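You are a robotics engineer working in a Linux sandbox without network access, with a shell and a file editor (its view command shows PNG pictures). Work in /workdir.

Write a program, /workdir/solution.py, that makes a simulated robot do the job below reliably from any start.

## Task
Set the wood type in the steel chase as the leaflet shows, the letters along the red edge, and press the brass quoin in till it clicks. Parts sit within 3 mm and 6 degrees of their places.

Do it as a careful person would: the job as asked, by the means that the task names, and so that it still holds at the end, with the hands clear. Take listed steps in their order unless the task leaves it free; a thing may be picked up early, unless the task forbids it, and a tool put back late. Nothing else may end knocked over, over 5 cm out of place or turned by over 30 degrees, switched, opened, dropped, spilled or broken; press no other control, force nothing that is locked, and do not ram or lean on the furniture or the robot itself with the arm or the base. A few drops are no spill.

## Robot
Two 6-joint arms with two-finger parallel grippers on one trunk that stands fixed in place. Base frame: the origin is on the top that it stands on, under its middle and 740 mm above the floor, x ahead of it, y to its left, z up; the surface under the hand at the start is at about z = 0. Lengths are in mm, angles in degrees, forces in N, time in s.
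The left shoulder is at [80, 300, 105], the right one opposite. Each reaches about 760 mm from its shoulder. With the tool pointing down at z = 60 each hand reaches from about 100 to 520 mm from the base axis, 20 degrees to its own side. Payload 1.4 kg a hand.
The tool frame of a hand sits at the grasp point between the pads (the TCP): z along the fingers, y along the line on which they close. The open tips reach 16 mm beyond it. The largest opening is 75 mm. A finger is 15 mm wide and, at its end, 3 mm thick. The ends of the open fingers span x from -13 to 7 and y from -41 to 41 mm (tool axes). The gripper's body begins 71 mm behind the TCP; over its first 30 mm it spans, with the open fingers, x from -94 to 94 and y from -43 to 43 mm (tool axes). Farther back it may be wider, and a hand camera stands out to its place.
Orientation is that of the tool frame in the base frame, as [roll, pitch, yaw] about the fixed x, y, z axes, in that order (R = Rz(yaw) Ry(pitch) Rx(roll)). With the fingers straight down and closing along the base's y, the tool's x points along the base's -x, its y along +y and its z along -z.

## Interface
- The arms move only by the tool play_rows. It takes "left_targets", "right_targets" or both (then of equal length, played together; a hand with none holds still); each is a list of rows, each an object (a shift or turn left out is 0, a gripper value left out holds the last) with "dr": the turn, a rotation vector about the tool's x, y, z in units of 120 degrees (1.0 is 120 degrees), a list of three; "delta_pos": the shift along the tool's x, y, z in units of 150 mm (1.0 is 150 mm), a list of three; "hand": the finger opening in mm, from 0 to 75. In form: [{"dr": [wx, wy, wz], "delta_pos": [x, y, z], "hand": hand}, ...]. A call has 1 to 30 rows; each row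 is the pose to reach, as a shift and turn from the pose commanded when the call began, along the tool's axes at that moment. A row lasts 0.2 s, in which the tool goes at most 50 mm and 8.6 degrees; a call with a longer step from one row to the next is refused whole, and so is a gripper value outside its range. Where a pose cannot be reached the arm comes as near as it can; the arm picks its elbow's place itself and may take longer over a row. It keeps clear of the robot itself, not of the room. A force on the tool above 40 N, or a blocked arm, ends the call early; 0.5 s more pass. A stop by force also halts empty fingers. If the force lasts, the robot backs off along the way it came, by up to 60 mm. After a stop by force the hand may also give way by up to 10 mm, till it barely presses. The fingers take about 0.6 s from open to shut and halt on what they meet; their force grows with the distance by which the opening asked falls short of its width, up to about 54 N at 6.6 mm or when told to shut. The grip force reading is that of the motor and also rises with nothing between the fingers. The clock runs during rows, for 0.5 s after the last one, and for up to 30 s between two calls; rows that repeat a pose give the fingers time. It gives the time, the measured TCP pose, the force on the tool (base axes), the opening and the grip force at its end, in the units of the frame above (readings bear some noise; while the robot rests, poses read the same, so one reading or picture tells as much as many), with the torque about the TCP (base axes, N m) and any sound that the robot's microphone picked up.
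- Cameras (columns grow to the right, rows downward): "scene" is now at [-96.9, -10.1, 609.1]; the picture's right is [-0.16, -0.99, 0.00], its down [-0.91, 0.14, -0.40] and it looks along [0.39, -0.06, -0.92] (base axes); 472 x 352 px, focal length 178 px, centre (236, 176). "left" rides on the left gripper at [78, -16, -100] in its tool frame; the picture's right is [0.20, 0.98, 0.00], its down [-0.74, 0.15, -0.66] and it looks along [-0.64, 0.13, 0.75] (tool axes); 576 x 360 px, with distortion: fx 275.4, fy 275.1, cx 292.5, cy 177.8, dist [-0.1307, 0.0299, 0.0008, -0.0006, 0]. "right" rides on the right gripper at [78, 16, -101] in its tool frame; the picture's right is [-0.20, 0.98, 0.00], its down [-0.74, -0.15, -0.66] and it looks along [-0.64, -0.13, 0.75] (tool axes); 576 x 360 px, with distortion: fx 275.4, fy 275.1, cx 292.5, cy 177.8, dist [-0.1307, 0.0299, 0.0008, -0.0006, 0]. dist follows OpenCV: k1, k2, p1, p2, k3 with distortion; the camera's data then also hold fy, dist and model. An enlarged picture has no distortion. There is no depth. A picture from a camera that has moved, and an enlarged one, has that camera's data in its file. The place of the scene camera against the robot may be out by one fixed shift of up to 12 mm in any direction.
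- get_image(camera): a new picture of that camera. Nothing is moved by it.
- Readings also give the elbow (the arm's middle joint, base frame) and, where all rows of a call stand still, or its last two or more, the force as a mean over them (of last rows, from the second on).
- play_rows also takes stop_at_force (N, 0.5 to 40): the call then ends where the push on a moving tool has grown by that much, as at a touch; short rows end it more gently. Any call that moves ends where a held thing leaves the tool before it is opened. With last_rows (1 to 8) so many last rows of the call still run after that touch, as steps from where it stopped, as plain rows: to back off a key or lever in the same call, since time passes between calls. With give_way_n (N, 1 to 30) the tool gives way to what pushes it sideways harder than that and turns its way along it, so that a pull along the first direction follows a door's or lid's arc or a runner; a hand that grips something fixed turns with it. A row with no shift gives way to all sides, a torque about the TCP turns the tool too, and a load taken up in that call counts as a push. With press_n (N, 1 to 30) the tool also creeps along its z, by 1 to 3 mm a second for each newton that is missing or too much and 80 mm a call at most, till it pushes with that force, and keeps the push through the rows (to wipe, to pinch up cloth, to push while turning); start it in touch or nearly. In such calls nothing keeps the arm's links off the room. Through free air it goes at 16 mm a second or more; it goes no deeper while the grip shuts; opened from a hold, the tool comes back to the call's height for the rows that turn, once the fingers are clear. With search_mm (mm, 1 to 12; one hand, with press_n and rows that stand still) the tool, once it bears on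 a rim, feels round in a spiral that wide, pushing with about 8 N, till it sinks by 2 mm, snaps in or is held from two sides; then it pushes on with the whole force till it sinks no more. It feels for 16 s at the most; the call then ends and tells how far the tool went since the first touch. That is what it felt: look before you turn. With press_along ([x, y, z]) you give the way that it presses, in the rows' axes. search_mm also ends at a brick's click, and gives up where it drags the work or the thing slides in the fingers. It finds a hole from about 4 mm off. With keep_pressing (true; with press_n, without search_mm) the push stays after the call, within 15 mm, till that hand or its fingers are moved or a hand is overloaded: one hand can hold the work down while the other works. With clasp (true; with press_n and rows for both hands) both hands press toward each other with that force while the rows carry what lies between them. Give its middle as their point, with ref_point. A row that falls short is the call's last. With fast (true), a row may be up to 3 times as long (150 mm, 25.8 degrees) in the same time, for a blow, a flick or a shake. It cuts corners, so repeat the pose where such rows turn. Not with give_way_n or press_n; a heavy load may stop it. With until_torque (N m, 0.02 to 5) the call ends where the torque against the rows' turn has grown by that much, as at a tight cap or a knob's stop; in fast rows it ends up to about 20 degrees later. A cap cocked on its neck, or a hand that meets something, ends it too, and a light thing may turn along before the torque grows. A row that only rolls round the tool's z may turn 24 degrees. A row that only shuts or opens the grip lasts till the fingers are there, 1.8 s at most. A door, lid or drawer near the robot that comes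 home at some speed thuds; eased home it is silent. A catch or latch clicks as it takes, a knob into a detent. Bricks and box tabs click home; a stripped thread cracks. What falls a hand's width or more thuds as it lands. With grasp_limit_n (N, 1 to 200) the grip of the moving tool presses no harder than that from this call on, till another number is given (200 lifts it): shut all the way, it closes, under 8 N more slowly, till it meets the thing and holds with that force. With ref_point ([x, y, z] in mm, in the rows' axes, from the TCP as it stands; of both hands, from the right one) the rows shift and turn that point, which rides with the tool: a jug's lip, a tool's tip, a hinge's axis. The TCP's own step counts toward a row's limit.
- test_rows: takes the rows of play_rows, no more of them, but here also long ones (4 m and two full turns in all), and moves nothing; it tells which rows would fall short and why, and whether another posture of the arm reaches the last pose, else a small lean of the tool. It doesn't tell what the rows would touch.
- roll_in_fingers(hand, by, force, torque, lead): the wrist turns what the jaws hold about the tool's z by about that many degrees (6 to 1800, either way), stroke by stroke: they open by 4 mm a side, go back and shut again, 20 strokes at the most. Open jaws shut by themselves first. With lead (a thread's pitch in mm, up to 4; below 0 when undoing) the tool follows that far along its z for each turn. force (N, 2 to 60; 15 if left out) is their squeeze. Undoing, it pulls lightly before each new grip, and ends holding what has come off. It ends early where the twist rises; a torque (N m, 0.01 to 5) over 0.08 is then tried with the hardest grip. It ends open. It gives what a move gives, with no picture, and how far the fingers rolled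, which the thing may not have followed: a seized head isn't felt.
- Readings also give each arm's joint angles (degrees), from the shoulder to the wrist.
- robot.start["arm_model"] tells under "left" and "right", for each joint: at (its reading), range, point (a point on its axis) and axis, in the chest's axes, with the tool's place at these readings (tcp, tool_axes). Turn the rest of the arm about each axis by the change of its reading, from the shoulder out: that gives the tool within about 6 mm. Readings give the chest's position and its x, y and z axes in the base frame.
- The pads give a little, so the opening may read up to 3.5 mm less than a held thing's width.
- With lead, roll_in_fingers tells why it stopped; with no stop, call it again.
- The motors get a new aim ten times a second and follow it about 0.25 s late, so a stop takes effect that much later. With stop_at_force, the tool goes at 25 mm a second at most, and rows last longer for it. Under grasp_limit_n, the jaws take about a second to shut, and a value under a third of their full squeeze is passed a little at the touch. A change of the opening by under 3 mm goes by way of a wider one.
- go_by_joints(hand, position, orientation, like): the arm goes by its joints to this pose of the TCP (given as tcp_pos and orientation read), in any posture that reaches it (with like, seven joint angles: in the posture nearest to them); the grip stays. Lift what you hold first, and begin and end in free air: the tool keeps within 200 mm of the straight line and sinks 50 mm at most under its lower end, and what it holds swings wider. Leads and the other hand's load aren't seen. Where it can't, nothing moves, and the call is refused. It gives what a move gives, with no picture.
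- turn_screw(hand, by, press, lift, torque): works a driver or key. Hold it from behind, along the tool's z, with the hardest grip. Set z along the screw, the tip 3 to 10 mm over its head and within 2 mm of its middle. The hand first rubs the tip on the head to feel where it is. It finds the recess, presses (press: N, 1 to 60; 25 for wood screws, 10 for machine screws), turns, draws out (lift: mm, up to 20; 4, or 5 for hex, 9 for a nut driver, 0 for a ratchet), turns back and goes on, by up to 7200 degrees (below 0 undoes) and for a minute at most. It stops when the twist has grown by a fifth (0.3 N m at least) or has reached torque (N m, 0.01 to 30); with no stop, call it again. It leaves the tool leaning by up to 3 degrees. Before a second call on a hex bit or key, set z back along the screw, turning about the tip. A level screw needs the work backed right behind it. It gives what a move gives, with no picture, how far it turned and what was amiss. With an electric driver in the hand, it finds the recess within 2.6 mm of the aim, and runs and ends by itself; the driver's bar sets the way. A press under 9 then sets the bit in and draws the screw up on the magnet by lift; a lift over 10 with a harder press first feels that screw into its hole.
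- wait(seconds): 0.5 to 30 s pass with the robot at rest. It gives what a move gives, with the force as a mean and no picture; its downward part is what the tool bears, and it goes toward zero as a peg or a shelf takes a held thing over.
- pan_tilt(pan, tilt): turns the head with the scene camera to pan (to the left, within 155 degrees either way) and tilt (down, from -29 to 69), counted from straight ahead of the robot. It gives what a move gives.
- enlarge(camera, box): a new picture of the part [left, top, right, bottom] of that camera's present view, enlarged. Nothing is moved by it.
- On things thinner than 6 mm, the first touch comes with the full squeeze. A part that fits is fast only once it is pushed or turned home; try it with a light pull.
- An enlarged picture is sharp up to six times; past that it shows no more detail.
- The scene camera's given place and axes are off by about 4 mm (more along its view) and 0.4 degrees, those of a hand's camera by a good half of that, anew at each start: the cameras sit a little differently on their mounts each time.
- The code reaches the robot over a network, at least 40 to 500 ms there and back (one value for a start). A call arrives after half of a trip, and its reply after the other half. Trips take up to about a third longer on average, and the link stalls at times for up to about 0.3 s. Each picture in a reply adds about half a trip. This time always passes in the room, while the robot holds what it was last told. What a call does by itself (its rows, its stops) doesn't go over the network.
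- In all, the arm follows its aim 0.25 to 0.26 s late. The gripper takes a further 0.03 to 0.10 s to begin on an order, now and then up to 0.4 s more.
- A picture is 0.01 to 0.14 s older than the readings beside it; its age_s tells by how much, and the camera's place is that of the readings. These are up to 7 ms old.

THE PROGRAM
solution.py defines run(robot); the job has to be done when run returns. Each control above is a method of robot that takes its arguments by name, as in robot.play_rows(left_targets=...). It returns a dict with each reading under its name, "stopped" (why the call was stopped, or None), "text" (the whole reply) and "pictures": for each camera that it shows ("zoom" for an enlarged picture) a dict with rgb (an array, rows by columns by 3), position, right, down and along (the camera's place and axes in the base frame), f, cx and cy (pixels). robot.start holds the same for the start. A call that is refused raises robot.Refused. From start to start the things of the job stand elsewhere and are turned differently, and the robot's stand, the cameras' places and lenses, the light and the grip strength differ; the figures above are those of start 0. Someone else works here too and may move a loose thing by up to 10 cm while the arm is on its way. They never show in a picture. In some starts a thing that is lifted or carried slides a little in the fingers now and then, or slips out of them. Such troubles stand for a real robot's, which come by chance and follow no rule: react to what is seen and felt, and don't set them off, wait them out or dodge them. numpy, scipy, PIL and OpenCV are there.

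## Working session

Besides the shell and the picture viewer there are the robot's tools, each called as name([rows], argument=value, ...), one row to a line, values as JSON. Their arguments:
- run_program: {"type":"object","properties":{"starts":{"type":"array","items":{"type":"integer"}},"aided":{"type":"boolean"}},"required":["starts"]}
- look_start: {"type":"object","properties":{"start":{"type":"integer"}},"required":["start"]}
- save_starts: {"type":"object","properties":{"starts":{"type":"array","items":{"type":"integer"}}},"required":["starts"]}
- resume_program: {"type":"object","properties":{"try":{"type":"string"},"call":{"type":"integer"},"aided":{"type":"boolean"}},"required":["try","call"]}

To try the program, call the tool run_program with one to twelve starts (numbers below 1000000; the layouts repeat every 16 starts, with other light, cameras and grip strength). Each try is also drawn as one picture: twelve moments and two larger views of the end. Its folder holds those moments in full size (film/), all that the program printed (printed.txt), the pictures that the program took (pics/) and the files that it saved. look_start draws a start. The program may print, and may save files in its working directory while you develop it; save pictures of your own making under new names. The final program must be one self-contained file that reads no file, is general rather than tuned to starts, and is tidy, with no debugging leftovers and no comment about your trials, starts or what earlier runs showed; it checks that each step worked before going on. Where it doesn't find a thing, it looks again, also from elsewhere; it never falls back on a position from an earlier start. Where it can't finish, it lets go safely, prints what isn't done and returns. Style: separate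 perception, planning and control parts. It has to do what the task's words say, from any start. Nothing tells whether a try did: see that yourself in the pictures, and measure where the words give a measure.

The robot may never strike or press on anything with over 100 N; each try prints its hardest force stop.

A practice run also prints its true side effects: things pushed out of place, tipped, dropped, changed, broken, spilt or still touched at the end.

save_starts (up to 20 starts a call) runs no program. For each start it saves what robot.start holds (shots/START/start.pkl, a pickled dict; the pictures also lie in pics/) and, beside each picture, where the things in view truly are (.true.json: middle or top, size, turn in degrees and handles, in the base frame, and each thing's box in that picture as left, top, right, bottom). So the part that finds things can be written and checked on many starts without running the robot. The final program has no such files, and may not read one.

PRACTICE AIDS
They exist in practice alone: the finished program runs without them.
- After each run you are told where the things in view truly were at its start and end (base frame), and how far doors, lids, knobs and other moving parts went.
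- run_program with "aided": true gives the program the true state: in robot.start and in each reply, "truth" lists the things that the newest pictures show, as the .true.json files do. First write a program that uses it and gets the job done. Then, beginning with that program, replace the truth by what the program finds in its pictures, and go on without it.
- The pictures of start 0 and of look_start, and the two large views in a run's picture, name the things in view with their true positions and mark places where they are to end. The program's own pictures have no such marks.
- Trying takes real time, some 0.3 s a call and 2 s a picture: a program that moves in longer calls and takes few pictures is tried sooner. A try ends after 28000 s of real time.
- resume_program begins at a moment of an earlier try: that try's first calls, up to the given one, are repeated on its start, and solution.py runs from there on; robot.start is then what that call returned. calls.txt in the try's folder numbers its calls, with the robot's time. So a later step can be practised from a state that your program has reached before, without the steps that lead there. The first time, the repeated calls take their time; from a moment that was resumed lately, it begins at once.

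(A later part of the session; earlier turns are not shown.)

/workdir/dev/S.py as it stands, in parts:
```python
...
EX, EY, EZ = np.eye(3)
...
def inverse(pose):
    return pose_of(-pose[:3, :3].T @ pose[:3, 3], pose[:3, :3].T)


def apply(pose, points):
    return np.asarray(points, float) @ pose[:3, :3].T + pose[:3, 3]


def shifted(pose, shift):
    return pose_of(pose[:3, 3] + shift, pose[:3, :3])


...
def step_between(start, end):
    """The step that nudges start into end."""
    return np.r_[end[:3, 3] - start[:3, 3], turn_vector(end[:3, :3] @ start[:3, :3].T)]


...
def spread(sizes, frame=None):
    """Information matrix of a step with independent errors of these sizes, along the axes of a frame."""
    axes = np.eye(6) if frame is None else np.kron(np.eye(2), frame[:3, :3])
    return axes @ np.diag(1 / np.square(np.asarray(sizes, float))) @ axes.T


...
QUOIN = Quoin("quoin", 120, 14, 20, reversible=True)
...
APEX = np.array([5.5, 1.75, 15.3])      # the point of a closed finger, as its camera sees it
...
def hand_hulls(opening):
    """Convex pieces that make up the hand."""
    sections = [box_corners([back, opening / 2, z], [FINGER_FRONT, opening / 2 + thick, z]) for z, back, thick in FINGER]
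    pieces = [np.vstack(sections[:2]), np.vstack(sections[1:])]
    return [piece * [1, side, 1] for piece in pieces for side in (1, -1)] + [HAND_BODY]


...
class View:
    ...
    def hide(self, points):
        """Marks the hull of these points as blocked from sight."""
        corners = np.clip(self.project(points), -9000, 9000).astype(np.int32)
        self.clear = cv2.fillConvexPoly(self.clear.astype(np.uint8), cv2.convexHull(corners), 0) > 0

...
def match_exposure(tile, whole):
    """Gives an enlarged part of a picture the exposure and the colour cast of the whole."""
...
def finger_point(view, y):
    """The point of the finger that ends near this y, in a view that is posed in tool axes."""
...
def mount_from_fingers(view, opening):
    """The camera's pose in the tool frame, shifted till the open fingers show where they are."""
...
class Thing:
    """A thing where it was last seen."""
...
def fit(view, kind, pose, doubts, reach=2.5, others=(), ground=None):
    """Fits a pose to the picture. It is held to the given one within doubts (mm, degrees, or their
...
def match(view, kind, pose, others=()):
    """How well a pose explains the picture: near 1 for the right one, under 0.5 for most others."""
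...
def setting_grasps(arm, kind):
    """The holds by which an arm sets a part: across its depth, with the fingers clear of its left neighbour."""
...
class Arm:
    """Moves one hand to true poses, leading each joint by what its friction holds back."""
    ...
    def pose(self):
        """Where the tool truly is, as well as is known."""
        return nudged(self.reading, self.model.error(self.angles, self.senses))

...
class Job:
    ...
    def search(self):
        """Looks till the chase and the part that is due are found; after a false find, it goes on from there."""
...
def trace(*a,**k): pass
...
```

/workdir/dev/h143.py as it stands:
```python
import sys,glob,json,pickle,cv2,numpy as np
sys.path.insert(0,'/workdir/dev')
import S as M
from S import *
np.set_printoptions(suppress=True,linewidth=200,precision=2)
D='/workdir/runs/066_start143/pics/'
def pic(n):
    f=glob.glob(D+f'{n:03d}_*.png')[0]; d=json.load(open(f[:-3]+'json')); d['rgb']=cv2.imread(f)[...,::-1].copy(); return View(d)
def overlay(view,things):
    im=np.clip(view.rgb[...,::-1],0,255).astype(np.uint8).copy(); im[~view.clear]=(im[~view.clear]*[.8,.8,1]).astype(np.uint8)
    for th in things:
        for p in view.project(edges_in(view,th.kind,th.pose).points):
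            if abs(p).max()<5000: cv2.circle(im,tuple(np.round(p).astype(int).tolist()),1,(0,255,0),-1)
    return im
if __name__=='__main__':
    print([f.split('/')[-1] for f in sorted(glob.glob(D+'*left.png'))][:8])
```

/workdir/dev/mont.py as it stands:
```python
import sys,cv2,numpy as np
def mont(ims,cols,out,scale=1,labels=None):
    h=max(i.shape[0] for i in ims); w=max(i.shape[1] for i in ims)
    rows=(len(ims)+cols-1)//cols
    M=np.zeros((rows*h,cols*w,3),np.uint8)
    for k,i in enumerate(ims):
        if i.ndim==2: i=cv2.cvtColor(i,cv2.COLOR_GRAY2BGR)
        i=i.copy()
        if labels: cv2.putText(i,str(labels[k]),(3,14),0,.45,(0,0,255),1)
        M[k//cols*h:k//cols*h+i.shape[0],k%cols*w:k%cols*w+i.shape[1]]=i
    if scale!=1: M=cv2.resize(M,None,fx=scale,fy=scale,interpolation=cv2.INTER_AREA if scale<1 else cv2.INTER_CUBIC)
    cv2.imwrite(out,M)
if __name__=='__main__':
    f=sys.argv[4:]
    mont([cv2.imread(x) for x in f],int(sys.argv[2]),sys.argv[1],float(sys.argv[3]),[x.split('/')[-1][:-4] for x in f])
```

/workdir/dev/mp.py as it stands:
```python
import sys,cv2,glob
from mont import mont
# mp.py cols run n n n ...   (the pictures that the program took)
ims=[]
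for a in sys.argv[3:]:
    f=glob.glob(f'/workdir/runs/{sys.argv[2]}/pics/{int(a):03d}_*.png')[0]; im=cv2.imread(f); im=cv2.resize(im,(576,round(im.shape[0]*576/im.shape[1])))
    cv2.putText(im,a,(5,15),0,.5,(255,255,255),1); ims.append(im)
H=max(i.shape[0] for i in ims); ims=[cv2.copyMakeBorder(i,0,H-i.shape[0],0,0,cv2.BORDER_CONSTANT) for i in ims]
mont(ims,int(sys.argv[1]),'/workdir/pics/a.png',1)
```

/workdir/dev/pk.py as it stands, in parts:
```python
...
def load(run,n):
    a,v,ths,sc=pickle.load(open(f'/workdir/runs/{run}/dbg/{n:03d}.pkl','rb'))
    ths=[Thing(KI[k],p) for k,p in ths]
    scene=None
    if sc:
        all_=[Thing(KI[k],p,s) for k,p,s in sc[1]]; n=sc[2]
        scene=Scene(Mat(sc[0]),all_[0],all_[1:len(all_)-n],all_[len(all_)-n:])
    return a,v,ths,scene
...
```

run_program(starts=[143,145,146,147,148,149])

```text
start 143: the program ran to its end; ended at 679 s after 527 calls; force stops 0; side effects: none; picture: runs/068_start143/film.png
truly, at the start (base frame, mm): letter y block middle [293.0, -303.0, 18.0], turned 64.0 degrees; letter k block middle [160.0, 166.0, 17.0], turned -41.0 degrees; letter o block middle [267.0, 106.0, 18.0], turned 4.0 degrees; letter o block middle [422.0, 91.0, 18.0], turned 81.0 degrees; letter p block middle [256.0, 380.0, 18.0], turned 132.0 degrees; letter s block middle [419.0, 33.0, 18.0], turned -45.0 degrees; bat block middle [131.0, 12.0, 12.0], turned -128.0 degrees; word block middle [169.0, 285.0, 18.0], turned 174.0 degrees; pumpkin block middle [125.0, -143.0, 12.0], turned -144.0 degrees; spacing strip middle [329.0, 267.0, 15.0], turned 98.0 degrees; spacing strip middle [256.0, -167.0, 15.0], turned 71.0 degrees; spring quoin middle [400.0, 228.0, 16.0], turned -87.0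 degrees; type project board middle [315.0, -5.0, 3.0], turned -90.0 degrees; type leaflet middle [592.0, 20.0, 133.0], turned -89.0 degrees; steel chase middle [265.0, -5.0, 12.0], turned -90.0 degrees
truly, at the end (base frame, mm): letter y block middle [296.0, 44.0, 21.0], turned -90.0 degrees; letter k block middle [296.0, 22.0, 21.0], turned -90.0 degrees; letter o block middle [296.0, 1.0, 21.0], turned -90.0 degrees; letter o block middle [296.0, -19.0, 21.0], turned 90.0 degrees; letter p block middle [296.0, -38.0, 21.0], turned -90.0 degrees; letter s block middle [296.0, -56.0, 21.0], turned -90.0 degrees; bat block middle [259.0, 38.0, 21.0], turned -90.0 degrees; word block middle [259.0, -7.0, 21.0], turned -90.0 degrees; pumpkin block middle [259.0, -49.0, 21.0], turned -90.0 degrees; spacing strip middle [240.0, -5.0, 18.0], turned 90.0 degrees; spacing strip middle [278.0, -5.0, 18.0], turned 90.0 degrees; spring quoin middle [228.0, -5.0, 19.0], turned -90.0 degrees; steel chase middle [265.0, -5.0, 12.0], turned -90.0 degrees; type project board middle [315.0, -5.0, 3.0], turned -90.0 degrees
The forme is set, and the quoin has clicked.

start 145: the program ran to its end; ended at 896 s after 705 calls; force stops 0; side effects: none; picture: runs/068_start145/film.png
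truly, at the start (base frame, mm): letter y block middle [249.0, -539.0, 18.0], turned 99.0 degrees; letter k block middle [148.0, -66.0, 14.0], turned -154.0 degrees; letter o block middle [383.0, -344.0, 18.0], turned 9.0 degrees; letter o block middle [358.0, -141.0, 18.0], turned -159.0 degrees; letter p block middle [432.0, -221.0, 18.0], turned -84.0 degrees; letter s block middle [433.0, -163.0, 18.0], turned -175.0 degrees; bat block middle [171.0, -480.0, 18.0], turned -148.0 degrees; word block middle [196.0, 183.0, 18.0], turned -168.0 degrees; pumpkin block middle [332.0, -400.0, 18.0], turned -91.0 degrees; spacing strip middle [421.0, -24.0, 15.0], turned -54.0 degrees; spacing strip middle [409.0, -456.0, 15.0], turned 43.0 degrees; spring quoin middle [157.0, 65.0, 14.0], turned -73.0 degrees; type project board middle [315.0, -205.0, 3.0], turned -90.0 degrees; type leaflet middle [592.0, -245.0, 133.0], turned -90.0 degrees; steel chase middle [265.0, -205.0, 12.0], turned -90.0 degrees
truly, at the end (base frame, mm): letter y block middle [296.0, -156.0, 21.0], turned -90.0 degrees; letter k block middle [296.0, -178.0, 21.0], turned -90.0 degrees; letter o block middle [296.0, -219.0, 21.0], turned 90.0 degrees; letter o block middle [296.0, -199.0, 21.0], turned -90.0 degrees; letter p block middle [296.0, -238.0, 21.0], turned -90.0 degrees; letter s block middle [296.0, -257.0, 21.0], turned -90.0 degrees; bat block middle [259.0, -163.0, 21.0], turned -90.0 degrees; word block middle [259.0, -208.0, 21.0], turned -90.0 degrees; pumpkin block middle [259.0, -250.0, 21.0], turned -90.0 degrees; spacing strip middle [278.0, -205.0, 18.0], turned -90.0 degrees; spacing strip middle [240.0, -205.0, 18.0], turned 90.0 degrees; spring quoin middle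 [228.0, -205.0, 19.0], turned -90.0 degrees; steel chase middle [266.0, -205.0, 12.0], turned -90.0 degrees; type project board middle [315.0, -205.0, 3.0], turned -90.0 degrees; type leaflet middle [592.0, -245.0, 133.0], turned -90.0 degrees
Going on after this: the bat slipped out of the right hand.
The forme is set, and the quoin has clicked.

start 146: the program ran to its end; ended at 1011 s after 912 calls; force stops 0; side effects: none; picture: runs/068_start146/film.png
truly, at the start (base frame, mm): letter y block middle [266.0, -288.0, 18.0], turned 27.0 degrees; letter k block middle [262.0, 213.0, 18.0], turned -52.0 degrees; letter o block middle [158.0, -101.0, 16.0], turned -49.0 degrees; letter o block middle [182.0, 231.0, 18.0], turned -104.0 degrees; letter p block middle [365.0, 112.0, 18.0], turned -170.0 degrees; letter s block middle [107.0, -129.0, 12.0], turned -63.0 degrees; bat block middle [112.0, 33.0, 12.0], turned 25.0 degrees; word block middle [451.0, -17.0, 18.0], turned 82.0 degrees; pumpkin block middle [444.0, -93.0, 18.0], turned 172.0 degrees; spacing strip middle [383.0, 208.0, 15.0], turned 136.0 degrees; spacing strip middle [136.0, -207.0, 13.0], turned 27.0 degrees; spring quoin middle [301.0, 353.0, 16.0], turned -174.0 degrees; type project board middle [315.0, -5.0, 3.0], turned -90.0 degrees; steel chase middle [265.0, -5.0, 12.0], turned -90.0 degrees; type leaflet middle [590.0, -5.0, 133.0], turned -90.0 degrees
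truly, at the end (base frame, mm): letter y block middle [296.0, 44.0, 21.0], turned -90.0 degrees; letter k block middle [296.0, 22.0, 21.0], turned -90.0 degrees; letter o block middle [296.0, 1.0, 21.0], turned -90.0 degrees; letter o block middle [296.0, -19.0, 21.0], turned -90.0 degrees; letter p block middle [296.0, -38.0, 21.0], turned -90.0 degrees; letter s block middle [297.0, -57.0, 21.0], turned -90.0 degrees; bat block middle [259.0, 38.0, 21.0], turned -90.0 degrees; word block middle [259.0, -7.0, 21.0], turned -90.0 degrees; pumpkin block middle [260.0, -49.0, 21.0], turned -90.0 degrees; spacing strip middle [278.0, -5.0, 18.0], turned 90.0 degrees; spacing strip middle [240.0, -5.0, 18.0], turned 90.0 degrees; spring quoin middle [228.0, -5.0, 19.0], turned 90.0 degrees; steel chase middle [266.0, -5.0, 12.0], turned -90.0 degrees; type project board middle [315.0, -5.0, 3.0], turned -90.0 degrees
Going on after this: the strip slipped out of the right hand.
Going on after this: the quoin slipped out of the left hand.
Going on after this: the quoin slipped out of the left hand.
Going on after this: the left arm was stopped: stopped in row 1 (left hand): the held thing left the tool; the commanded pose is now the measured one.
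Going on after this: the quoin slipped out of the left hand.
Going on after this: the left arm was stopped: stopped in row 1 (left hand): the held thing left the tool; the commanded pose is now the measured one.
Going on after this: the quoin slipped out of the left hand.
Going on after this: the left arm was stopped: stopped in row 1 (left hand): the held thing left the tool; the commanded pose is now the measured one.
Going on after this: the quoin slipped out of the left hand.
The forme is set, and the quoin has clicked.

start 147: the program ran to its end; ended at 825 s after 587 calls; force stops 0; side effects: none; picture: runs/068_start147/film.png
truly, at the start (base frame, mm): letter y block middle [292.0, -177.0, 18.0], turned -9.0 degrees; letter k block middle [211.0, 257.0, 18.0], turned 167.0 degrees; letter o block middle [382.0, -312.0, 18.0], turned -150.0 degrees; letter o block middle [367.0, 46.0, 18.0], turned 156.0 degrees; letter p block middle [296.0, 404.0, 15.0], turned 152.0 degrees; letter s block middle [386.0, -193.0, 18.0], turned -127.0 degrees; bat block middle [442.0, -229.0, 18.0], turned -83.0 degrees; word block middle [252.0, 172.0, 18.0], turned 63.0 degrees; pumpkin block middle [147.0, -1.0, 15.0], turned -41.0 degrees; spacing strip middle [403.0, 197.0, 15.0], turned 2.0 degrees; spacing strip middle [142.0, -193.0, 12.0], turned -67.0 degrees; spring quoin middle [234.0, 330.0, 16.0], turned 16.0 degrees; type project board middle [315.0, -5.0, 3.0], turned -90.0 degrees; steel chase middle [265.0, -5.0, 12.0], turned -90.0 degrees; type leaflet middle [582.0, 1.0, 133.0], turned -89.0 degrees
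truly, at the end (base frame, mm): letter y block middle [296.0, 44.0, 21.0], turned -90.0 degrees; letter k block middle [296.0, 22.0, 21.0], turned -90.0 degrees; letter o block middle [296.0, -19.0, 21.0], turned -90.0 degrees; letter o block middle [296.0, 1.0, 21.0], turned 90.0 degrees; letter p block middle [296.0, -38.0, 21.0], turned -90.0 degrees; letter s block middle [296.0, -57.0, 21.0], turned -90.0 degrees; bat block middle [259.0, 38.0, 21.0], turned -90.0 degrees; word block middle [259.0, -7.0, 21.0], turned -90.0 degrees; pumpkin block middle [259.0, -49.0, 21.0], turned -90.0 degrees; spacing strip middle [240.0, -5.0, 18.0], turned -90.0 degrees; spacing strip middle [278.0, -5.0, 18.0], turned 90.0 degrees; spring quoin middle [228.0, -5.0, 19.0], turned -90.0 degrees; steel chase middle [265.0, -5.0, 12.0], turned -90.0 degrees; type project board middle [315.0, -5.0, 3.0], turned -90.0 degrees
The forme is set, and the quoin has clicked.

start 148: the program ran to its end; ended at 725 s after 616 calls; force stops 0; side effects: none; picture: runs/068_start148/film.png
truly, at the start (base frame, mm): letter y block middle [169.0, 238.0, 18.0], turned 28.0 degrees; letter k block middle [451.0, -35.0, 18.0], turned 105.0 degrees; letter o block middle [152.0, 106.0, 15.0], turned 80.0 degrees; letter p block middle [348.0, 303.0, 18.0], turned -113.0 degrees; letter s block middle [432.0, 96.0, 18.0], turned 1.0 degrees; bat block middle [318.0, -166.0, 18.0], turned -4.0 degrees; word block middle [419.0, 330.0, 18.0], turned -133.0 degrees; pumpkin block middle [171.0, -229.0, 18.0], turned 14.0 degrees; spacing strip middle [308.0, 493.0, 15.0], turned -110.0 degrees; spacing strip middle [366.0, 113.0, 15.0], turned -114.0 degrees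; spring quoin middle [364.0, 452.0, 16.0], turned 94.0 degrees; type project board middle [315.0, 95.0, 3.0], turned -90.0 degrees; steel chase middle [265.0, 95.0, 12.0], turned -90.0 degrees; type leaflet middle [590.0, 86.0, 133.0], turned -92.0 degrees
truly, at the end (base frame, mm): letter y block middle [296.0, 144.0, 21.0], turned -90.0 degrees; letter k block middle [296.0, 122.0, 21.0], turned -90.0 degrees; letter o block middle [296.0, 101.0, 21.0], turned 90.0 degrees; letter o block middle [296.0, 81.0, 21.0], turned 90.0 degrees; letter p block middle [296.0, 62.0, 21.0], turned -90.0 degrees; letter s block middle [296.0, 44.0, 21.0], turned -90.0 degrees; bat block middle [259.0, 138.0, 21.0], turned -90.0 degrees; word block middle [259.0, 93.0, 21.0], turned -90.0 degrees; pumpkin block middle [259.0, 51.0, 21.0], turned -90.0 degrees; spacing strip middle [240.0, 95.0, 18.0], turned 90.0 degrees; spacing strip middle [278.0, 95.0, 18.0], turned -90.0 degrees; spring quoin middle [228.0, 95.0, 19.0], turned -90.0 degrees; steel chase middle [265.0, 95.0, 12.0], turned -90.0 degrees; type project board middle [315.0, 95.0, 3.0], turned -90.0 degrees
The forme is set, and the quoin has clicked.

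start 149: the program ran to its end; ended at 910 s after 633 calls; force stops 0; side effects: none; picture: runs/068_start149/film.png
truly, at the start (base frame, mm): letter y block middle [112.0, -131.0, 12.0], turned -46.0 degrees; letter k block middle [237.0, 217.0, 18.0], turned 174.0 degrees; letter o block middle [166.0, -131.0, 18.0], turned 21.0 degrees; letter o block middle [444.0, 172.0, 18.0], turned -73.0 degrees; letter p block middle [151.0, 146.0, 15.0], turned -82.0 degrees; letter s block middle [367.0, -291.0, 18.0], turned 7.0 degrees; bat block middle [291.0, -149.0, 18.0], turned -143.0 degrees; word block middle [430.0, 98.0, 18.0], turned 133.0 degrees; pumpkin block middle [197.0, -351.0, 18.0], turned -144.0 degrees; spacing strip middle [324.0, 345.0, 15.0], turned -121.0 degrees; spacing strip middle [408.0, 20.0, 15.0], turned -29.0 degrees; spring quoin middle [280.0, 99.0, 16.0], turned -172.0 degrees; type project board middle [315.0, -5.0, 3.0], turned -90.0 degrees; steel chase middle [265.0, -5.0, 12.0], turned -90.0 degrees; type leaflet middle [582.0, 1.0, 133.0], turned -90.0 degrees
truly, at the end (base frame, mm): letter y block middle [296.0, 44.0, 21.0], turned -90.0 degrees; letter k block middle [296.0, 22.0, 21.0], turned -90.0 degrees; letter o block middle [296.0, 1.0, 21.0], turned 90.0 degrees; letter o block middle [296.0, -20.0, 21.0], turned -90.0 degrees; letter p block middle [296.0, -39.0, 21.0], turned -90.0 degrees; letter s block middle [296.0, -57.0, 21.0], turned -90.0 degrees; bat block middle [259.0, 38.0, 21.0], turned -90.0 degrees; word block middle [259.0, -7.0, 21.0], turned -90.0 degrees; pumpkin block middle [259.0, -49.0, 21.0], turned -90.0 degrees; spacing strip middle [240.0, -4.0,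 18.0], turned 90.0 degrees; spacing strip middle [278.0, -5.0, 18.0], turned -90.0 degrees; spring quoin middle [228.0, -5.0, 19.0], turned 90.0 degrees; steel chase middle [266.0, -5.0, 12.0], turned -90.0 degrees; type project board middle [315.0, -5.0, 3.0], turned -90.0 degrees
The forme is set, and the quoin has clicked.
```

```bash
cd /workdir && cmp solution.py keep/solution_067.py
ls runs/068_start146/pics/*.png | xargs -n1 basename | sort -n | tail -90 | tr '\n' ' '; tail -3 runs/068_start146/calls.txt; cat src/p7_arm.py | sed -n 82,241p
```

```text
725_left.png 726_zoom.png 729_left.png 730_zoom.png 736_scene.png 737_zoom.png 738_zoom.png 739_zoom.png 740_zoom.png 741_zoom.png 742_zoom.png 743_zoom.png 744_zoom.png 745_zoom.png 746_zoom.png 747_zoom.png 748_zoom.png 749_zoom.png 750_zoom.png 751_zoom.png 756_left.png 757_zoom.png 771_scene.png 772_zoom.png 773_zoom.png 774_zoom.png 775_zoom.png 776_zoom.png 777_zoom.png 778_zoom.png 779_zoom.png 780_zoom.png 781_zoom.png 782_zoom.png 783_zoom.png 784_zoom.png 785_zoom.png 786_zoom.png 791_scene.png 792_zoom.png 793_zoom.png 794_zoom.png 795_zoom.png 796_zoom.png 797_zoom.png 798_zoom.png 799_zoom.png 800_zoom.png 801_zoom.png 802_zoom.png 803_zoom.png 804_zoom.png 805_zoom.png 806_zoom.png 811_left.png 812_zoom.png 822_left.png 823_zoom.png 826_left.png 827_zoom.png 833_right.png 834_zoom.png 840_left.png 841_zoom.png 844_left.png 845_zoom.png 859_right.png 860_zoom.png 863_right.png 864_zoom.png 869_left.png 870_zoom.png 873_left.png 874_zoom.png 883_left.png 884_zoom.png 898_left.png 899_zoom.png 902_left.png 903_zoom.png 912_left.png 913_zoom.png 922_left.png 923_zoom.png 926_left.png 927_zoom.png 938_left.png 939_zoom.png 957_left.png 958_zoom.png 910 1005.9 s play_rows
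911 1006.1 s test_rows
912 1011.1 s play_rows
        self.aim = self.goal = self.angles  # that pose's joint angles, and those it is meant to bring about

    def _take(self, reply):
        rotation = Rotation.from_euler("xyz", reply[self.side + "_orientation"], degrees=True)
        self.reading = pose_of(reply[self.side + "_tcp_pos"], rotation.as_matrix())
        self.opening = reply[self.side + "_opening"]
        self.force = np.array(reply[self.side + "_ft_force"])
        self.heard.append(reply.get("heard") or "")
        self.reply = reply

    def _angles_of(self, reading):
        angles = self.kinematics.solve(reading)
        if angles is None:
            raise Trouble(f"a pose is out of the {self.side} arm's reach")
        return angles

    @property
    def angles(self):
        return self._angles_of(self.reading)

    @property
    def pose(self):
        """Where the tool truly is, as well as is known."""
        return nudged(self.reading, self.model.error(self.angles, self.senses))

    def pose_at(self, angles):
        return nudged(self.kinematics.forward(angles), self.model.error(angles, self.senses))

    def solve(self, target, rounds=1):
        """The joint readings at which the tool truly is at the target; None out of reach."""
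        angles = self.kinematics.solve(target)
        for _ in range(rounds):
            if angles is not None:
                angles = self.kinematics.solve(nudged(target, -self.model.error(angles, self.senses)))
        return angles

    def angles_for(self, target):
        angles = self.solve(target, 3)
        if angles is None:
            raise Trouble(f"a pose is out of the {self.side} arm's reach")
        return angles

    def sync(self):
        """Makes the robot's commanded pose known again, by sending it to where it is."""
        orientation = Rotation.from_matrix(self.reading[:3, :3]).as_euler("xyz", degrees=True)
        self.command = self.reading
        self.aim = self.goal = self.angles
        self.is_synced = False
        with suppress(self.robot.Refused):
            self._take(self.robot.go_by_joints(hand=self.side, position=self.command[:3, 3].tolist(),
                                               orientation=orientation.tolist()))
            self.is_synced = True
        trace('sync', self.is_synced)

    def _rows(self, commands, opening):
        rows, turned = [], np.zeros(3)
        for command in commands:
            local = inverse(self.command) @ command
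            short_way = turn_vector(local[:3, :3])
            turned = min(short_way, short_way - 360 * unit(short_way), key=lambda way, last=turned: norm(way - last))
            rows.append({"delta_pos": (local[:3, 3] / 150).tolist(), "dr": (turned / 120).tolist()})
            if opening is not None:
                rows[-1]["hand"] = float(opening)
        return {self.side + "_targets": rows}

    def can_follow(self, path):
        """Whether the robot can go through these joint angles without meeting itself."""
        commands = [self.kinematics.forward(angles + self.bias) for angles in path[::-1][::len(path) // 30 + 1][::-1]]
        try:
            return "short" not in self.robot.test_rows(**self._rows(commands, None))["text"]
        except self.robot.Refused:
            return False

    def play(self, commands, opening=None):
        """Plays commanded poses, and checks that nothing stopped them and that the part is still held."""
        commands = [pose for start, end in zip([self.command, *commands], commands) for pose in line(start, end, 46, 8)]
        for first in range(0, len(commands), 30):
            batch = commands[first:first + 30]
            try:
                self._take(self.robot.play_rows(**self._rows(batch, opening)))
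            except self.robot.Refused as refusal:
                raise Trouble(f"a move was refused: {refusal}") from refusal
            self.command, stopped = batch[-1], self.reply["stopped"]
            if stopped or "short" in self.reply["text"]:
                trace('STOP', self.reply['stopped'], [l for l in self.reply['text'].split('\n') if 'short' in l], self.opening, self.reading[:3, 3].round())
                self.sync()
            if self.held and self.opening < np.ptp(self.held.corners[:, 1]) / 2:
                name, self.held = self.held.kind.name, None
                raise Trouble(f"the {name} slipped out of the {self.side} hand")
            if self.command is not batch[-1]:
                raise Trouble(f"the {self.side} arm was stopped: {stopped or 'out of reach'}")

    def run_joints(self, path, free=True, opening=None):
        """Goes through joint angles; free of contact, it learns from what each joint falls short."""
        start = previous = self.angles if free else self.goal
        commands = []
        for angles in path:
            self.senses = np.clip(self.senses + (angles - previous) / 0.035, -1, 1)
            self.aim = np.where(angles == previous, self.aim, angles + self.bias + self.senses * self.band)
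            commands.append(self.kinematics.forward(self.aim))
            previous = angles
        self.goal = path[-1]
        self.play(commands + commands[-1:], opening)
        if free:
            telling = (self.goal != start) & (~HEAVY | (np.abs(self.angles - start) > 0.3))
            short = np.clip(self.goal - self.angles, -0.25, 0.25) * telling
            self.bias = np.clip(self.bias + 0.55 * short, -DEAD_BAND, DEAD_BAND)
            self.band = np.clip(self.band + 0.15 * short * self.senses, 0.5 * DEAD_BAND, 1.6 * DEAD_BAND)

    def glide(self, *targets, pace=12, free=True, opening=None):
        """Goes in straight lines through true poses, at pace mm a row. Where the way isn't free, they
        may lie beyond what the tool meets; it then pushes like a spring."""
        stops = [self.kinematics.forward(angles)
                 for angles in (self.angles if free else self.goal, *map(self.angles_for, targets))]
        self.run_joints([self._angles_of(pose) for start, end in zip(stops, stops[1:])
                         for pose in line(start, end, pace, min(pace / 2, 6))], free, opening)

    def _trim(self, step):
        """Makes a small step with the light joints alone."""
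        weights, change = np.array([3, 3, 1, 2, 2, 4]), np.zeros(6)
        slope = self.kinematics.jacobian(self.angles)[:, ~HEAVY]
        change[~HEAVY] = np.linalg.lstsq(slope * weights[:, None], step * weights, rcond=None)[0]
        self.run_joints([self.angles + change * (np.abs(change) > 0.04)])

    def settle(self, target, tolerance=0.8, pace=12):
        """Goes to a true pose and trims what is left, unless the hand has landed on something.
        Gives the distance that remains."""
        self.glide(target, pace=pace)
        for _ in range(4):
            step = step_between(self.pose, target)
            if step[2] < -4 and self.force[2] > 3.5:
                trace('LANDED', step.round(1), self.force)
                break
            if norm(step[:2]) > 2.5 + tolerance or abs(step[2]) > 1 + tolerance:
                self.glide(target, pace=pace)
            elif norm(step[:2]) > tolerance or norm(step[3:]) > 0.4 + tolerance:
                self._trim(step)
            else:
                break
        trace('   settle', _, step_between(target, self.pose).round(1))
        return gap_between(self.pose, target)[0]

    def relax(self):
        """Stops pushing."""
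        self.goal, self.aim = self.angles, self.angles + self.bias
        self.play([self.kinematics.forward(self.aim)])

    def grip(self, opening):
        self.play([self.command], opening)

    def view(self):
        """A picture by this hand's camera, posed where the camera is thought to be."""
        view = take_picture(self.robot, self.side)
        self.reading = view.pose @ inverse(self.given_mount)
        view.pose = self.pose @ self.mount
        return view

    def fix(self, camera, anchored):
        """Takes in where the camera truly was for its last picture."""
        self.model.learn(self.angles, self.senses, step_between(self.reading, camera @ inverse(self.mount)), anchored)
```

```bash
cd /workdir/dev && ls ../runs/068_start146/pics/*.png | xargs -n1 basename | sort -n | tail -112 | head -24 | tr '\n' ' '; python3 mp.py 4 068_start146 725 729 756 811 822 826 833 840 844 859 863 869 873 883 898 902 912 922 926 938 && python3 -c "
import cv2; im=cv2.imread('/workdir/pics/a.png'); cv2.imwrite('/workdir/pics/a.png',cv2.resize(im,None,fx=.75,fy=.75,interpolation=cv2.INTER_AREA))"
```

```text
614_zoom.png 624_right.png 625_zoom.png 628_right.png 629_zoom.png 642_right.png 643_zoom.png 654_right.png 655_zoom.png 667_right.png 668_zoom.png 679_right.png 680_zoom.png 684_right.png 696_right.png 697_zoom.png 700_right.png 701_zoom.png 706_left.png 707_zoom.png 721_left.png 722_zoom.png 725_left.png 726_zoom.png 
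```

View /workdir/pics/a.png

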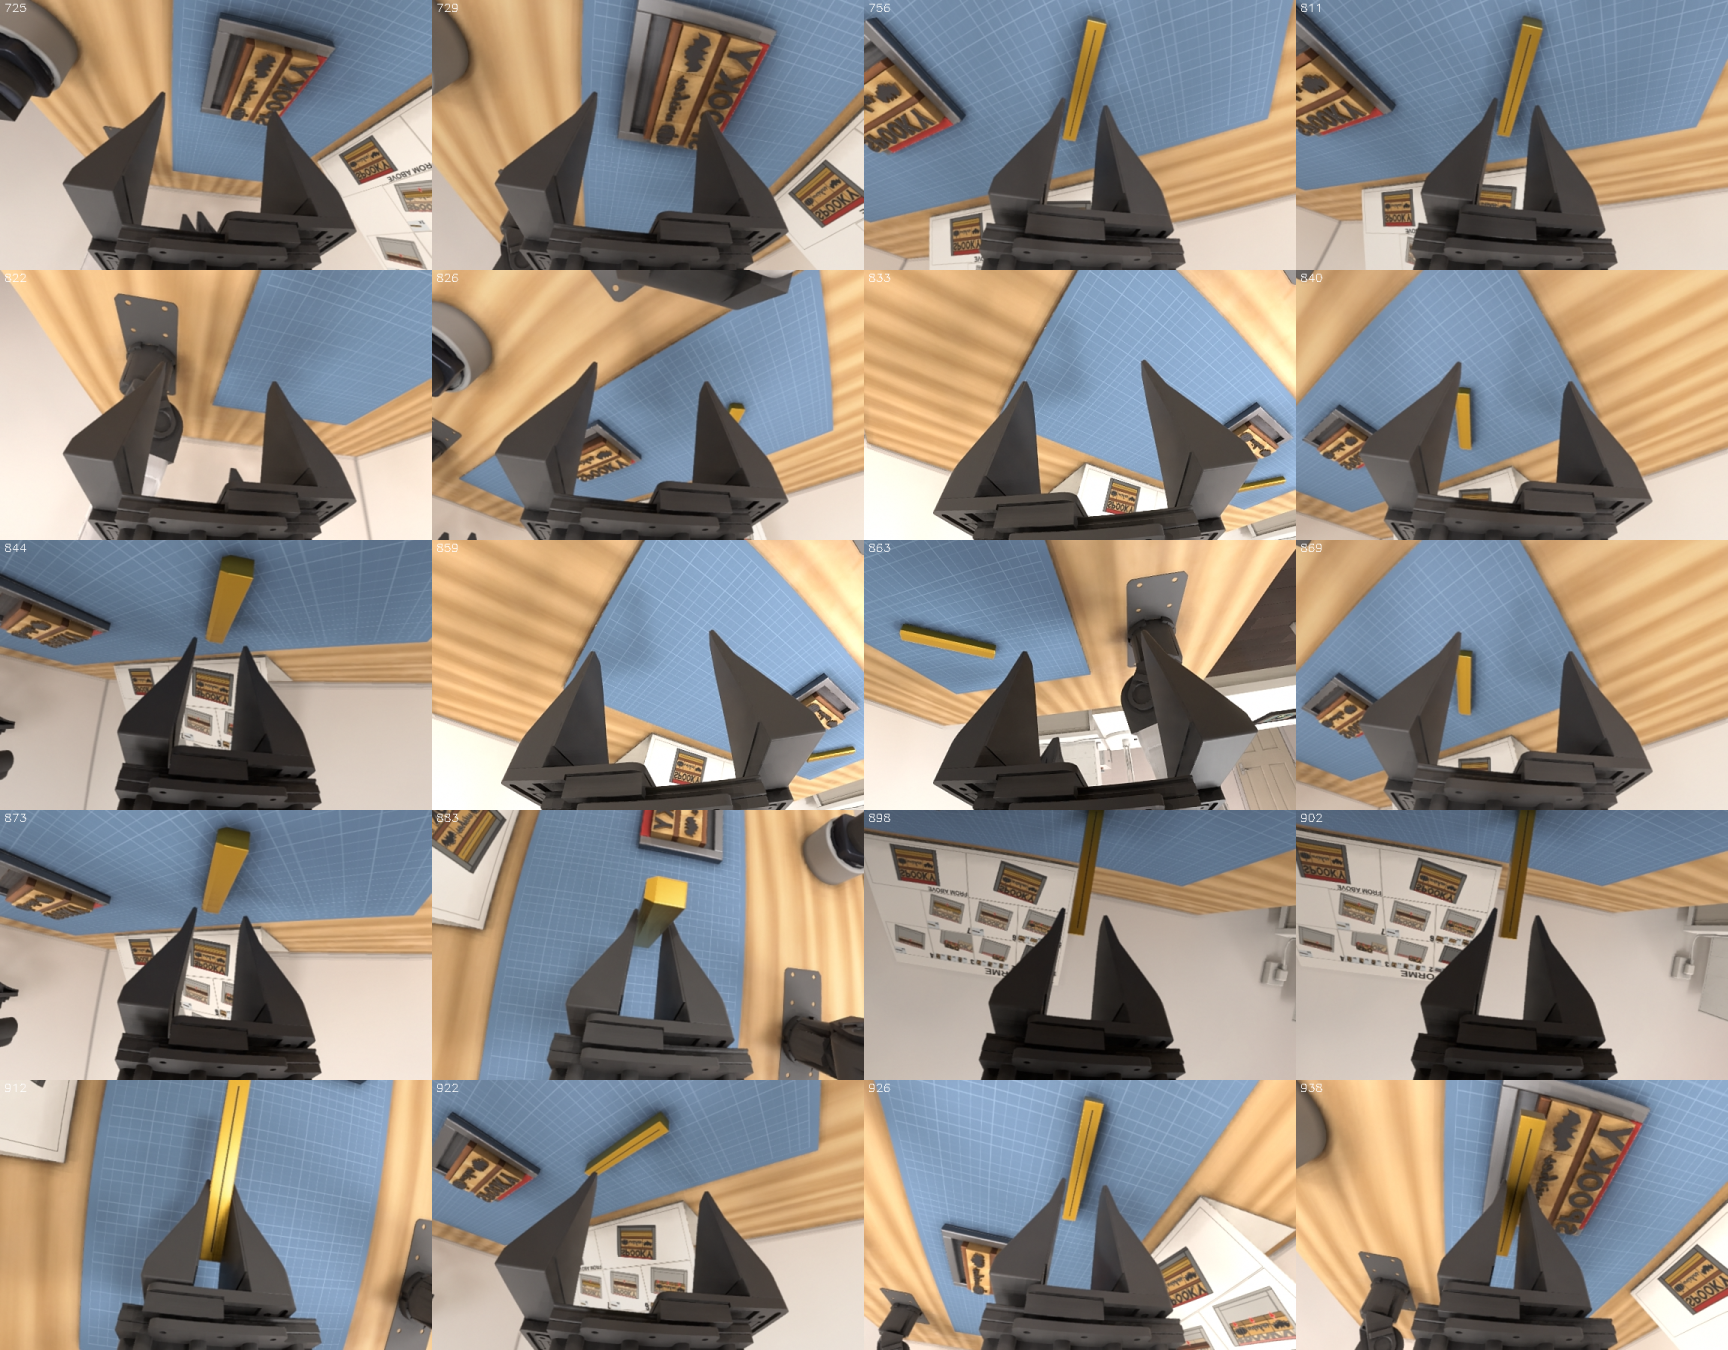

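```bash
cd /workdir && python3 - <<'EOF'
import glob,re,collections
picks=collections.Counter(); slips=collections.Counter(); shifts=collections.Counter(); per=collections.defaultdict(list)
for f in sorted(glob.glob('runs/0[2-6]*/trace.txt')):
    t=open(f).read()
    if 'DROP' in t or 'survey' not in t[:3000]: continue
    cur=None; L=t.split('\n')
    for i,l in enumerate(L):
        m=re.search(r'== move (\w+)',l)
        if m: cur=m.group(1)
        if '] gripped' in l: picks[cur]+=1; g=l
        m=re.search(r'TROUBLE the (\w+) slipped',l)
        if m: slips[m.group(1)]+=1; per[f.split('/')[1]].append(m.group(1)+'+%d'%(int(re.match(r'\[(\d+)',l).group(1))-int(re.match(r'\[(\d+)',g).group(1))))
        m=re.search(r'TROUBLE the (\w+) has shifted',l)
        if m: shifts[m.group(1)]+=1
for k in picks: print(k,picks[k],slips[k],shifts[k])
for k,v in per.items(): print(k,v)
EOF
grep -n "QUOIN =" -A6 src/p1_things.py; grep -n "WALL\b.*=\|FLOOR.*=" src/p1_things.py | head -4; grep -n "STRIP =" -A2 src/p1_things.py; awk '$1>=720 && $1<=800' runs/068_start146/calls.txt | grep -v "enlarge" | tr '\n' ';'
```

```text
Y 108 0 1
K 112 0 0
O 171 2 1
P 109 0 0
pumpkin 79 2 0
bat 100 2 0
S 114 0 3
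strip 176 1 1
word 99 0 0
quoin 91 1 1
020_start34 ['O+2']
023_start61 ['strip+4']
039_start82 ['pumpkin+1']
039_start85 ['O+4', 'pumpkin+4']
039_start90 ['bat+4', 'bat+13']
051_start127 ['quoin+4']
200:QUOIN = Quoin("quoin", 120, 14, 20, reversible=True)
201-
202-# The leaflet's forme, row by row from the red edge and from left to right
203-FORME = [[Y, K, O, O, P, S], [STRIP], [BAT, WORD, PUMPKIN], [STRIP], [QUOIN]]
204-PARTS = list(itertools.chain(*FORME))
205-
206-
14:WALL, FLOOR = 12.0, 3.0             # heights of its bars and of its floor
255:            slots.append(Slot(kind, index, pose_of([left + kind.width / 2, far - kind.depth / 2, FLOOR]), count == len(row)))
199:STRIP = Kind("strip", 120, 8, 18, reversible=True)
200-QUOIN = Quoin("quoin", 120, 14, 20, reversible=True)
201-
720 806.7 s get_image;736 809.0 s test_rows;737 813.6 s play_rows;738 813.7 s test_rows;739 818.3 s play_rows;740 818.3 s get_image;756 822.1 s test_rows;757 824.3 s play_rows;758 824.4 s test_rows;759 828.4 s play_rows;760 828.4 s get_image;762 829.0 s test_rows;763 830.4 s play_rows;764 832.0 s play_rows;765 833.0 s play_rows;766 834.4 s play_rows;767 835.5 s play_rows;768 836.2 s go_by_joints;769 836.4 s test_rows;770 840.6 s play_rows;771 840.7 s get_image;773 841.1 s test_rows;774 844.9 s play_rows;775 844.9 s get_image;777 845.3 s test_rows;778 848.9 s play_rows;779 849.0 s test_rows;780 852.6 s play_rows;781 853.4 s go_by_joints;782 853.4 s get_image;784 854.4 s test_rows;785 857.9 s play_rows;786 858.0 s test_rows;787 861.6 s play_rows;788 861.7 s get_image;790 862.6 s test_rows;791 865.2 s play_rows;792 865.3 s get_image;794 865.9 s test_rows;795 867.2 s play_rows;796 868.2 s play_rows;797 869.6 s play_rows;798 870.6 s play_rows;799 872.0 s play_rows;800 873.0 s play_rows;
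```

save_starts(starts=[146])

```text
shots/146: start.pkl, pics/000_scene.true.json, pics/000_right.true.json, pics/000_left.true.json
```

```bash
cd /workdir/dev && ls ../runs/068_start146/pics/*left.png | xargs -n1 basename | sort -n | head -5 | tr '\n' ' '; python3 mp.py 3 068_start146 707 757 812 927 939 958 && ls ../runs/068_start146/film; sed -n 175,200p ../src/p1_things.py
```

```text
000_left.png 098_left.png 100_left.png 104_left.png 118_left.png 00_0s.png
01_36s.png
02_89s.png
03_127s.png
04_179s.png
05_255s.png
06_399s.png
07_557s.png
08_690s.png
09_784s.png
10_907s.png
11_1011s.png
        """Only the tops of its bars; its other faces mirror the mat."""
        points = Edges.of_box(*(self.high[:2] + OPENING / 2), WALL, 6).points
        return points[points[:, 2] > WALL - 0.1]


class Quoin(Kind):
    """A bar with a dark slit along its top, and a foot that tapers."""

    TAPER, FOOT = 5.5, 7.0

    @cached_property
    def edges(self):
        half = [(self.FOOT / 2, 0), (self.depth / 2, self.TAPER), (self.depth / 2, self.height)]
        return Edges.of_bar(self.width, half + [(-y, z) for y, z in half[::-1]], 2.5)

    @cached_property
    def bulk(self):
        return raster(*map(np.linspace, self.low + [1.2, 1.2, self.TAPER], self.high - 1.2, (12, 4, 4)))


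CHASE = Chase(147, 115)
Y, K, P, S = (Kind(name, width, 28, 20) for name, width in (("Y", 23), ("K", 21.5), ("P", 18.5), ("S", 17)))
O = Kind("O", 20, 28, 20, reversible=True)
BAT, WORD, PUMPKIN = (Kind(name, width, 30, 20) for name, width in (("bat", 36), ("word", 53), ("pumpkin", 31)))
STRIP = Kind("strip", 120, 8, 18, reversible=True)
QUOIN = Quoin("quoin", 120, 14, 20, reversible=True)
```

View /workdir/pics/a.png

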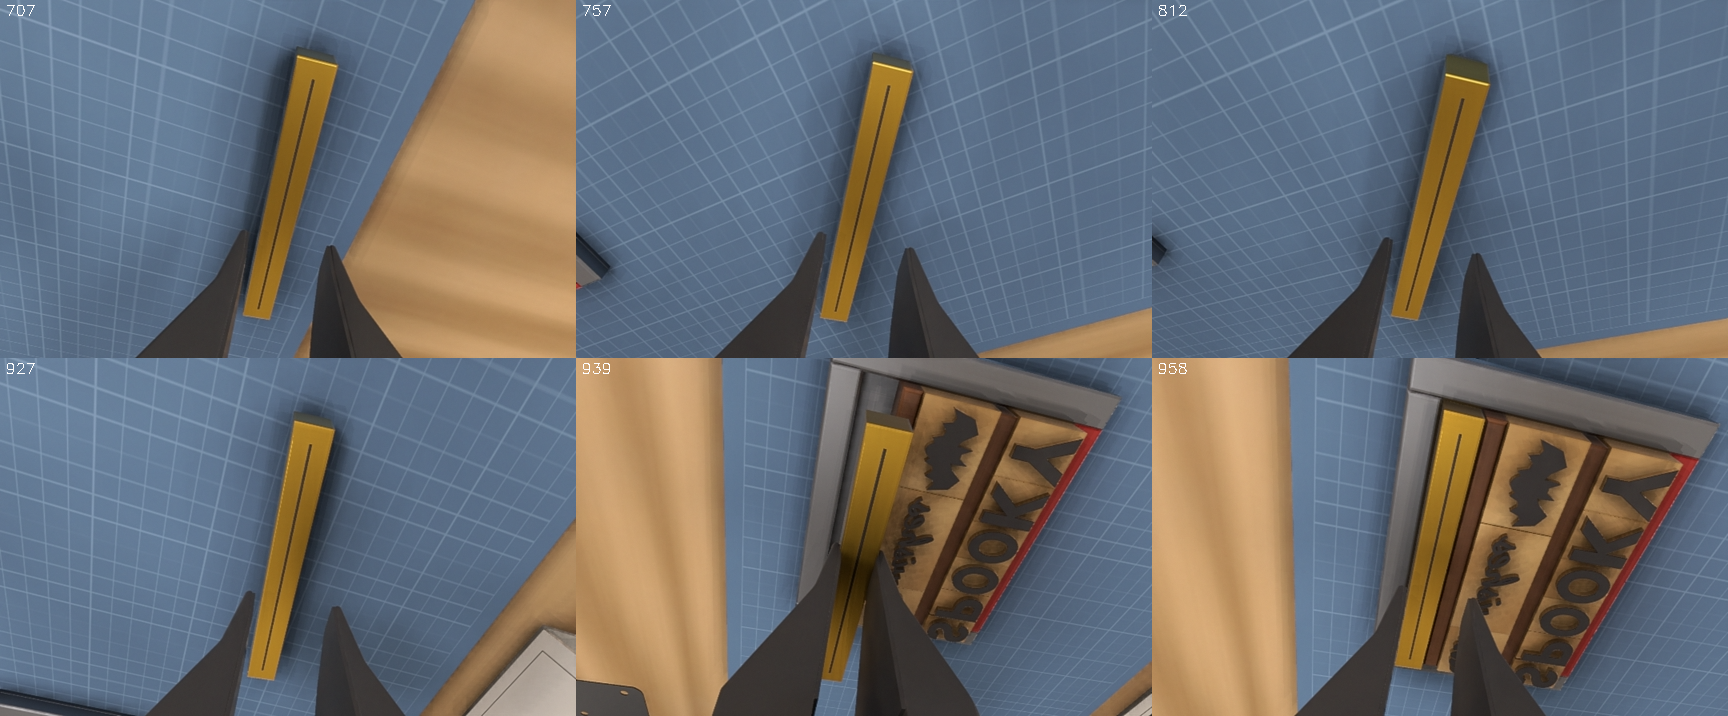

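```bash
cd /workdir/dev && cat > h146.py <<'EOF'
import h143
from h143 import *
from mont import mont
h143.D='/workdir/runs/068_start146/pics/'
class R: start=pickle.load(open('/workdir/shots/146/start.pkl','rb'))
arm=Arm(R,'left')
whole=pic(98); z=pic(99); match_exposure(z,whole); z.pose=arm.given_mount
print([finger_point(z,s*(75+2*APEX[1])/2) for s in (-1,1)])
m=mount_from_fingers(z,75.0); print('mount',m[:3,3]-arm.given_mount[:3,3])
ims=[overlay(z,[])]
cast=pic(100).cast
for n in (939,):
    whole=pic(n-1); whole.cast=cast; z=pic(n); match_exposure(z,whole)
    tool=whole.pose@inverse(arm.given_mount); z.pose=tool@m
    for hull in hand_hulls(12.): z.hide(apply(tool,hull))
    exp=tool@inverse(setting_grasps(arm,QUOIN)[0].pose)
    for dz in (-4,-2,0,2,4):
        seen=fit(z,QUOIN,shifted(exp,EZ*dz),spread([4,2,4,2,8,2],tool),2)
        print(n,dz,round(seen.score,2),step_between(setting_grasps(arm,QUOIN)[0].pose,inverse(seen.pose)@tool))
        if dz==0: ims.append(overlay(z,[seen]))
    ims.append(overlay(z,[Thing(QUOIN,exp)]))
mont([cv2.resize(i,(576,360)) for i in ims],3,'/workdir/pics/a.png',1)
EOF
python3 h146.py; cd ..; grep -h -B0 "gripped" runs/05[14]*/trace.txt | awk '$4==14 || $4=="14.0"' | head -30; grep -h "fingers " runs/05[14]*/trace.txt | head -30
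```

```text
[array([  5.5 , -38.04,  16.5 ]), array([ 5.5 , 39.05, 16.7 ])]
mount [ 1.35 -0.78 -3.48]
939 -4 0.6 [ 0.07  0.18 -0.52 -0.49  0.34 -0.03]
939 -2 0.61 [ 0.23  0.24 -1.17 -0.5  -0.03 -0.04]
939 0 0.61 [ 0.16  0.19 -0.82 -0.36  0.07 -0.06]
939 2 0.63 [ 0.31  0.25 -1.4  -0.35 -0.17 -0.07]
939 4 0.61 [ 0.37  0.25 -1.59 -0.16 -0.31 -0.07]
[711] gripped 13.4 14.0 55.6 
[739] gripped 13.5 14 56.5 
[650] gripped 13.2 14.0 55.8 
[677] gripped 13.1 14 56.1 
[771] gripped 13.3 14 56.0 
[744] gripped 13.1 14.0 56.0 
[774] gripped 13.0 14 55.9 
[610] gripped 12.9 14 54.2 
[661] gripped 13.4 14.0 50.3 
[687] gripped 13.1 14 49.7 
[492] gripped 13.4 14 52.2 
[568] gripped 13.6 14.0 52.0 
[594] gripped 13.4 14 52.2 
[633] gripped 13.2 14.0 55.8 
[666] gripped 13.7 14.0 55.9 
[689] gripped 13.3 14 55.8 
[744] gripped 13.3 14 53.9 
[598] gripped 13.3 14 57.9 
[666] gripped 13.3 14 56.6 
[564] gripped 13.0 14 55.0 
[638] gripped 13.3 14 52.7 
[174] fingers right [-0.7 -0.4  3.8] 
[222] fingers left [ 0.1 -0.5 -3.3] 
[42] fingers right [-0.2 -2.  -1.9] 
[216] fingers left [-0.9  1.6  3.6] 
[114] fingers left [-2.   0.7  2.2] 
[125] fingers right [-1.4 -2.  -1.6] 
[26] fingers left [-1.   0.5  1. ] 
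[160] fingers right [-2.7 -0.8  3.5] 
[75] fingers right [ 0.4 -0.5 -0.3] 
[584] fingers left None 
[588] fingers left [-1.4 -0.6  2.4] 
[26] fingers right [-2.5 -1.6  6.2] 
[107] fingers left [-1.   1.2 -0.6] 
[42] fingers right [-0.2 -2.  -1.9] 
[219] fingers left [-0.8  1.5  3.5] 
[63] fingers right [ 1.1 -0.8 -0.1] 
[127] fingers left [-0.7 -2.3  1.9] 
[265] TROUBLE the O has shifted in the fingers 
[144] fingers right [ 2.3  3.4 -2.3] 
[435] fingers left [-2.2  2.8  1.6] 
[26] fingers right [-0.8 -0.2  0.9] 
[91] fingers left [-3.5 -0.   3. ] 
[256] TROUBLE the S has shifted in the fingers 
[66] fingers right [ 1.7 -0.6  1.9] 
[127] fingers left [-1.3  0.1  1.4] 
[75] fingers left [-4.4  0.6 -0.6] 
[145] fingers right [-2.3  2.8 -3.3] 
```

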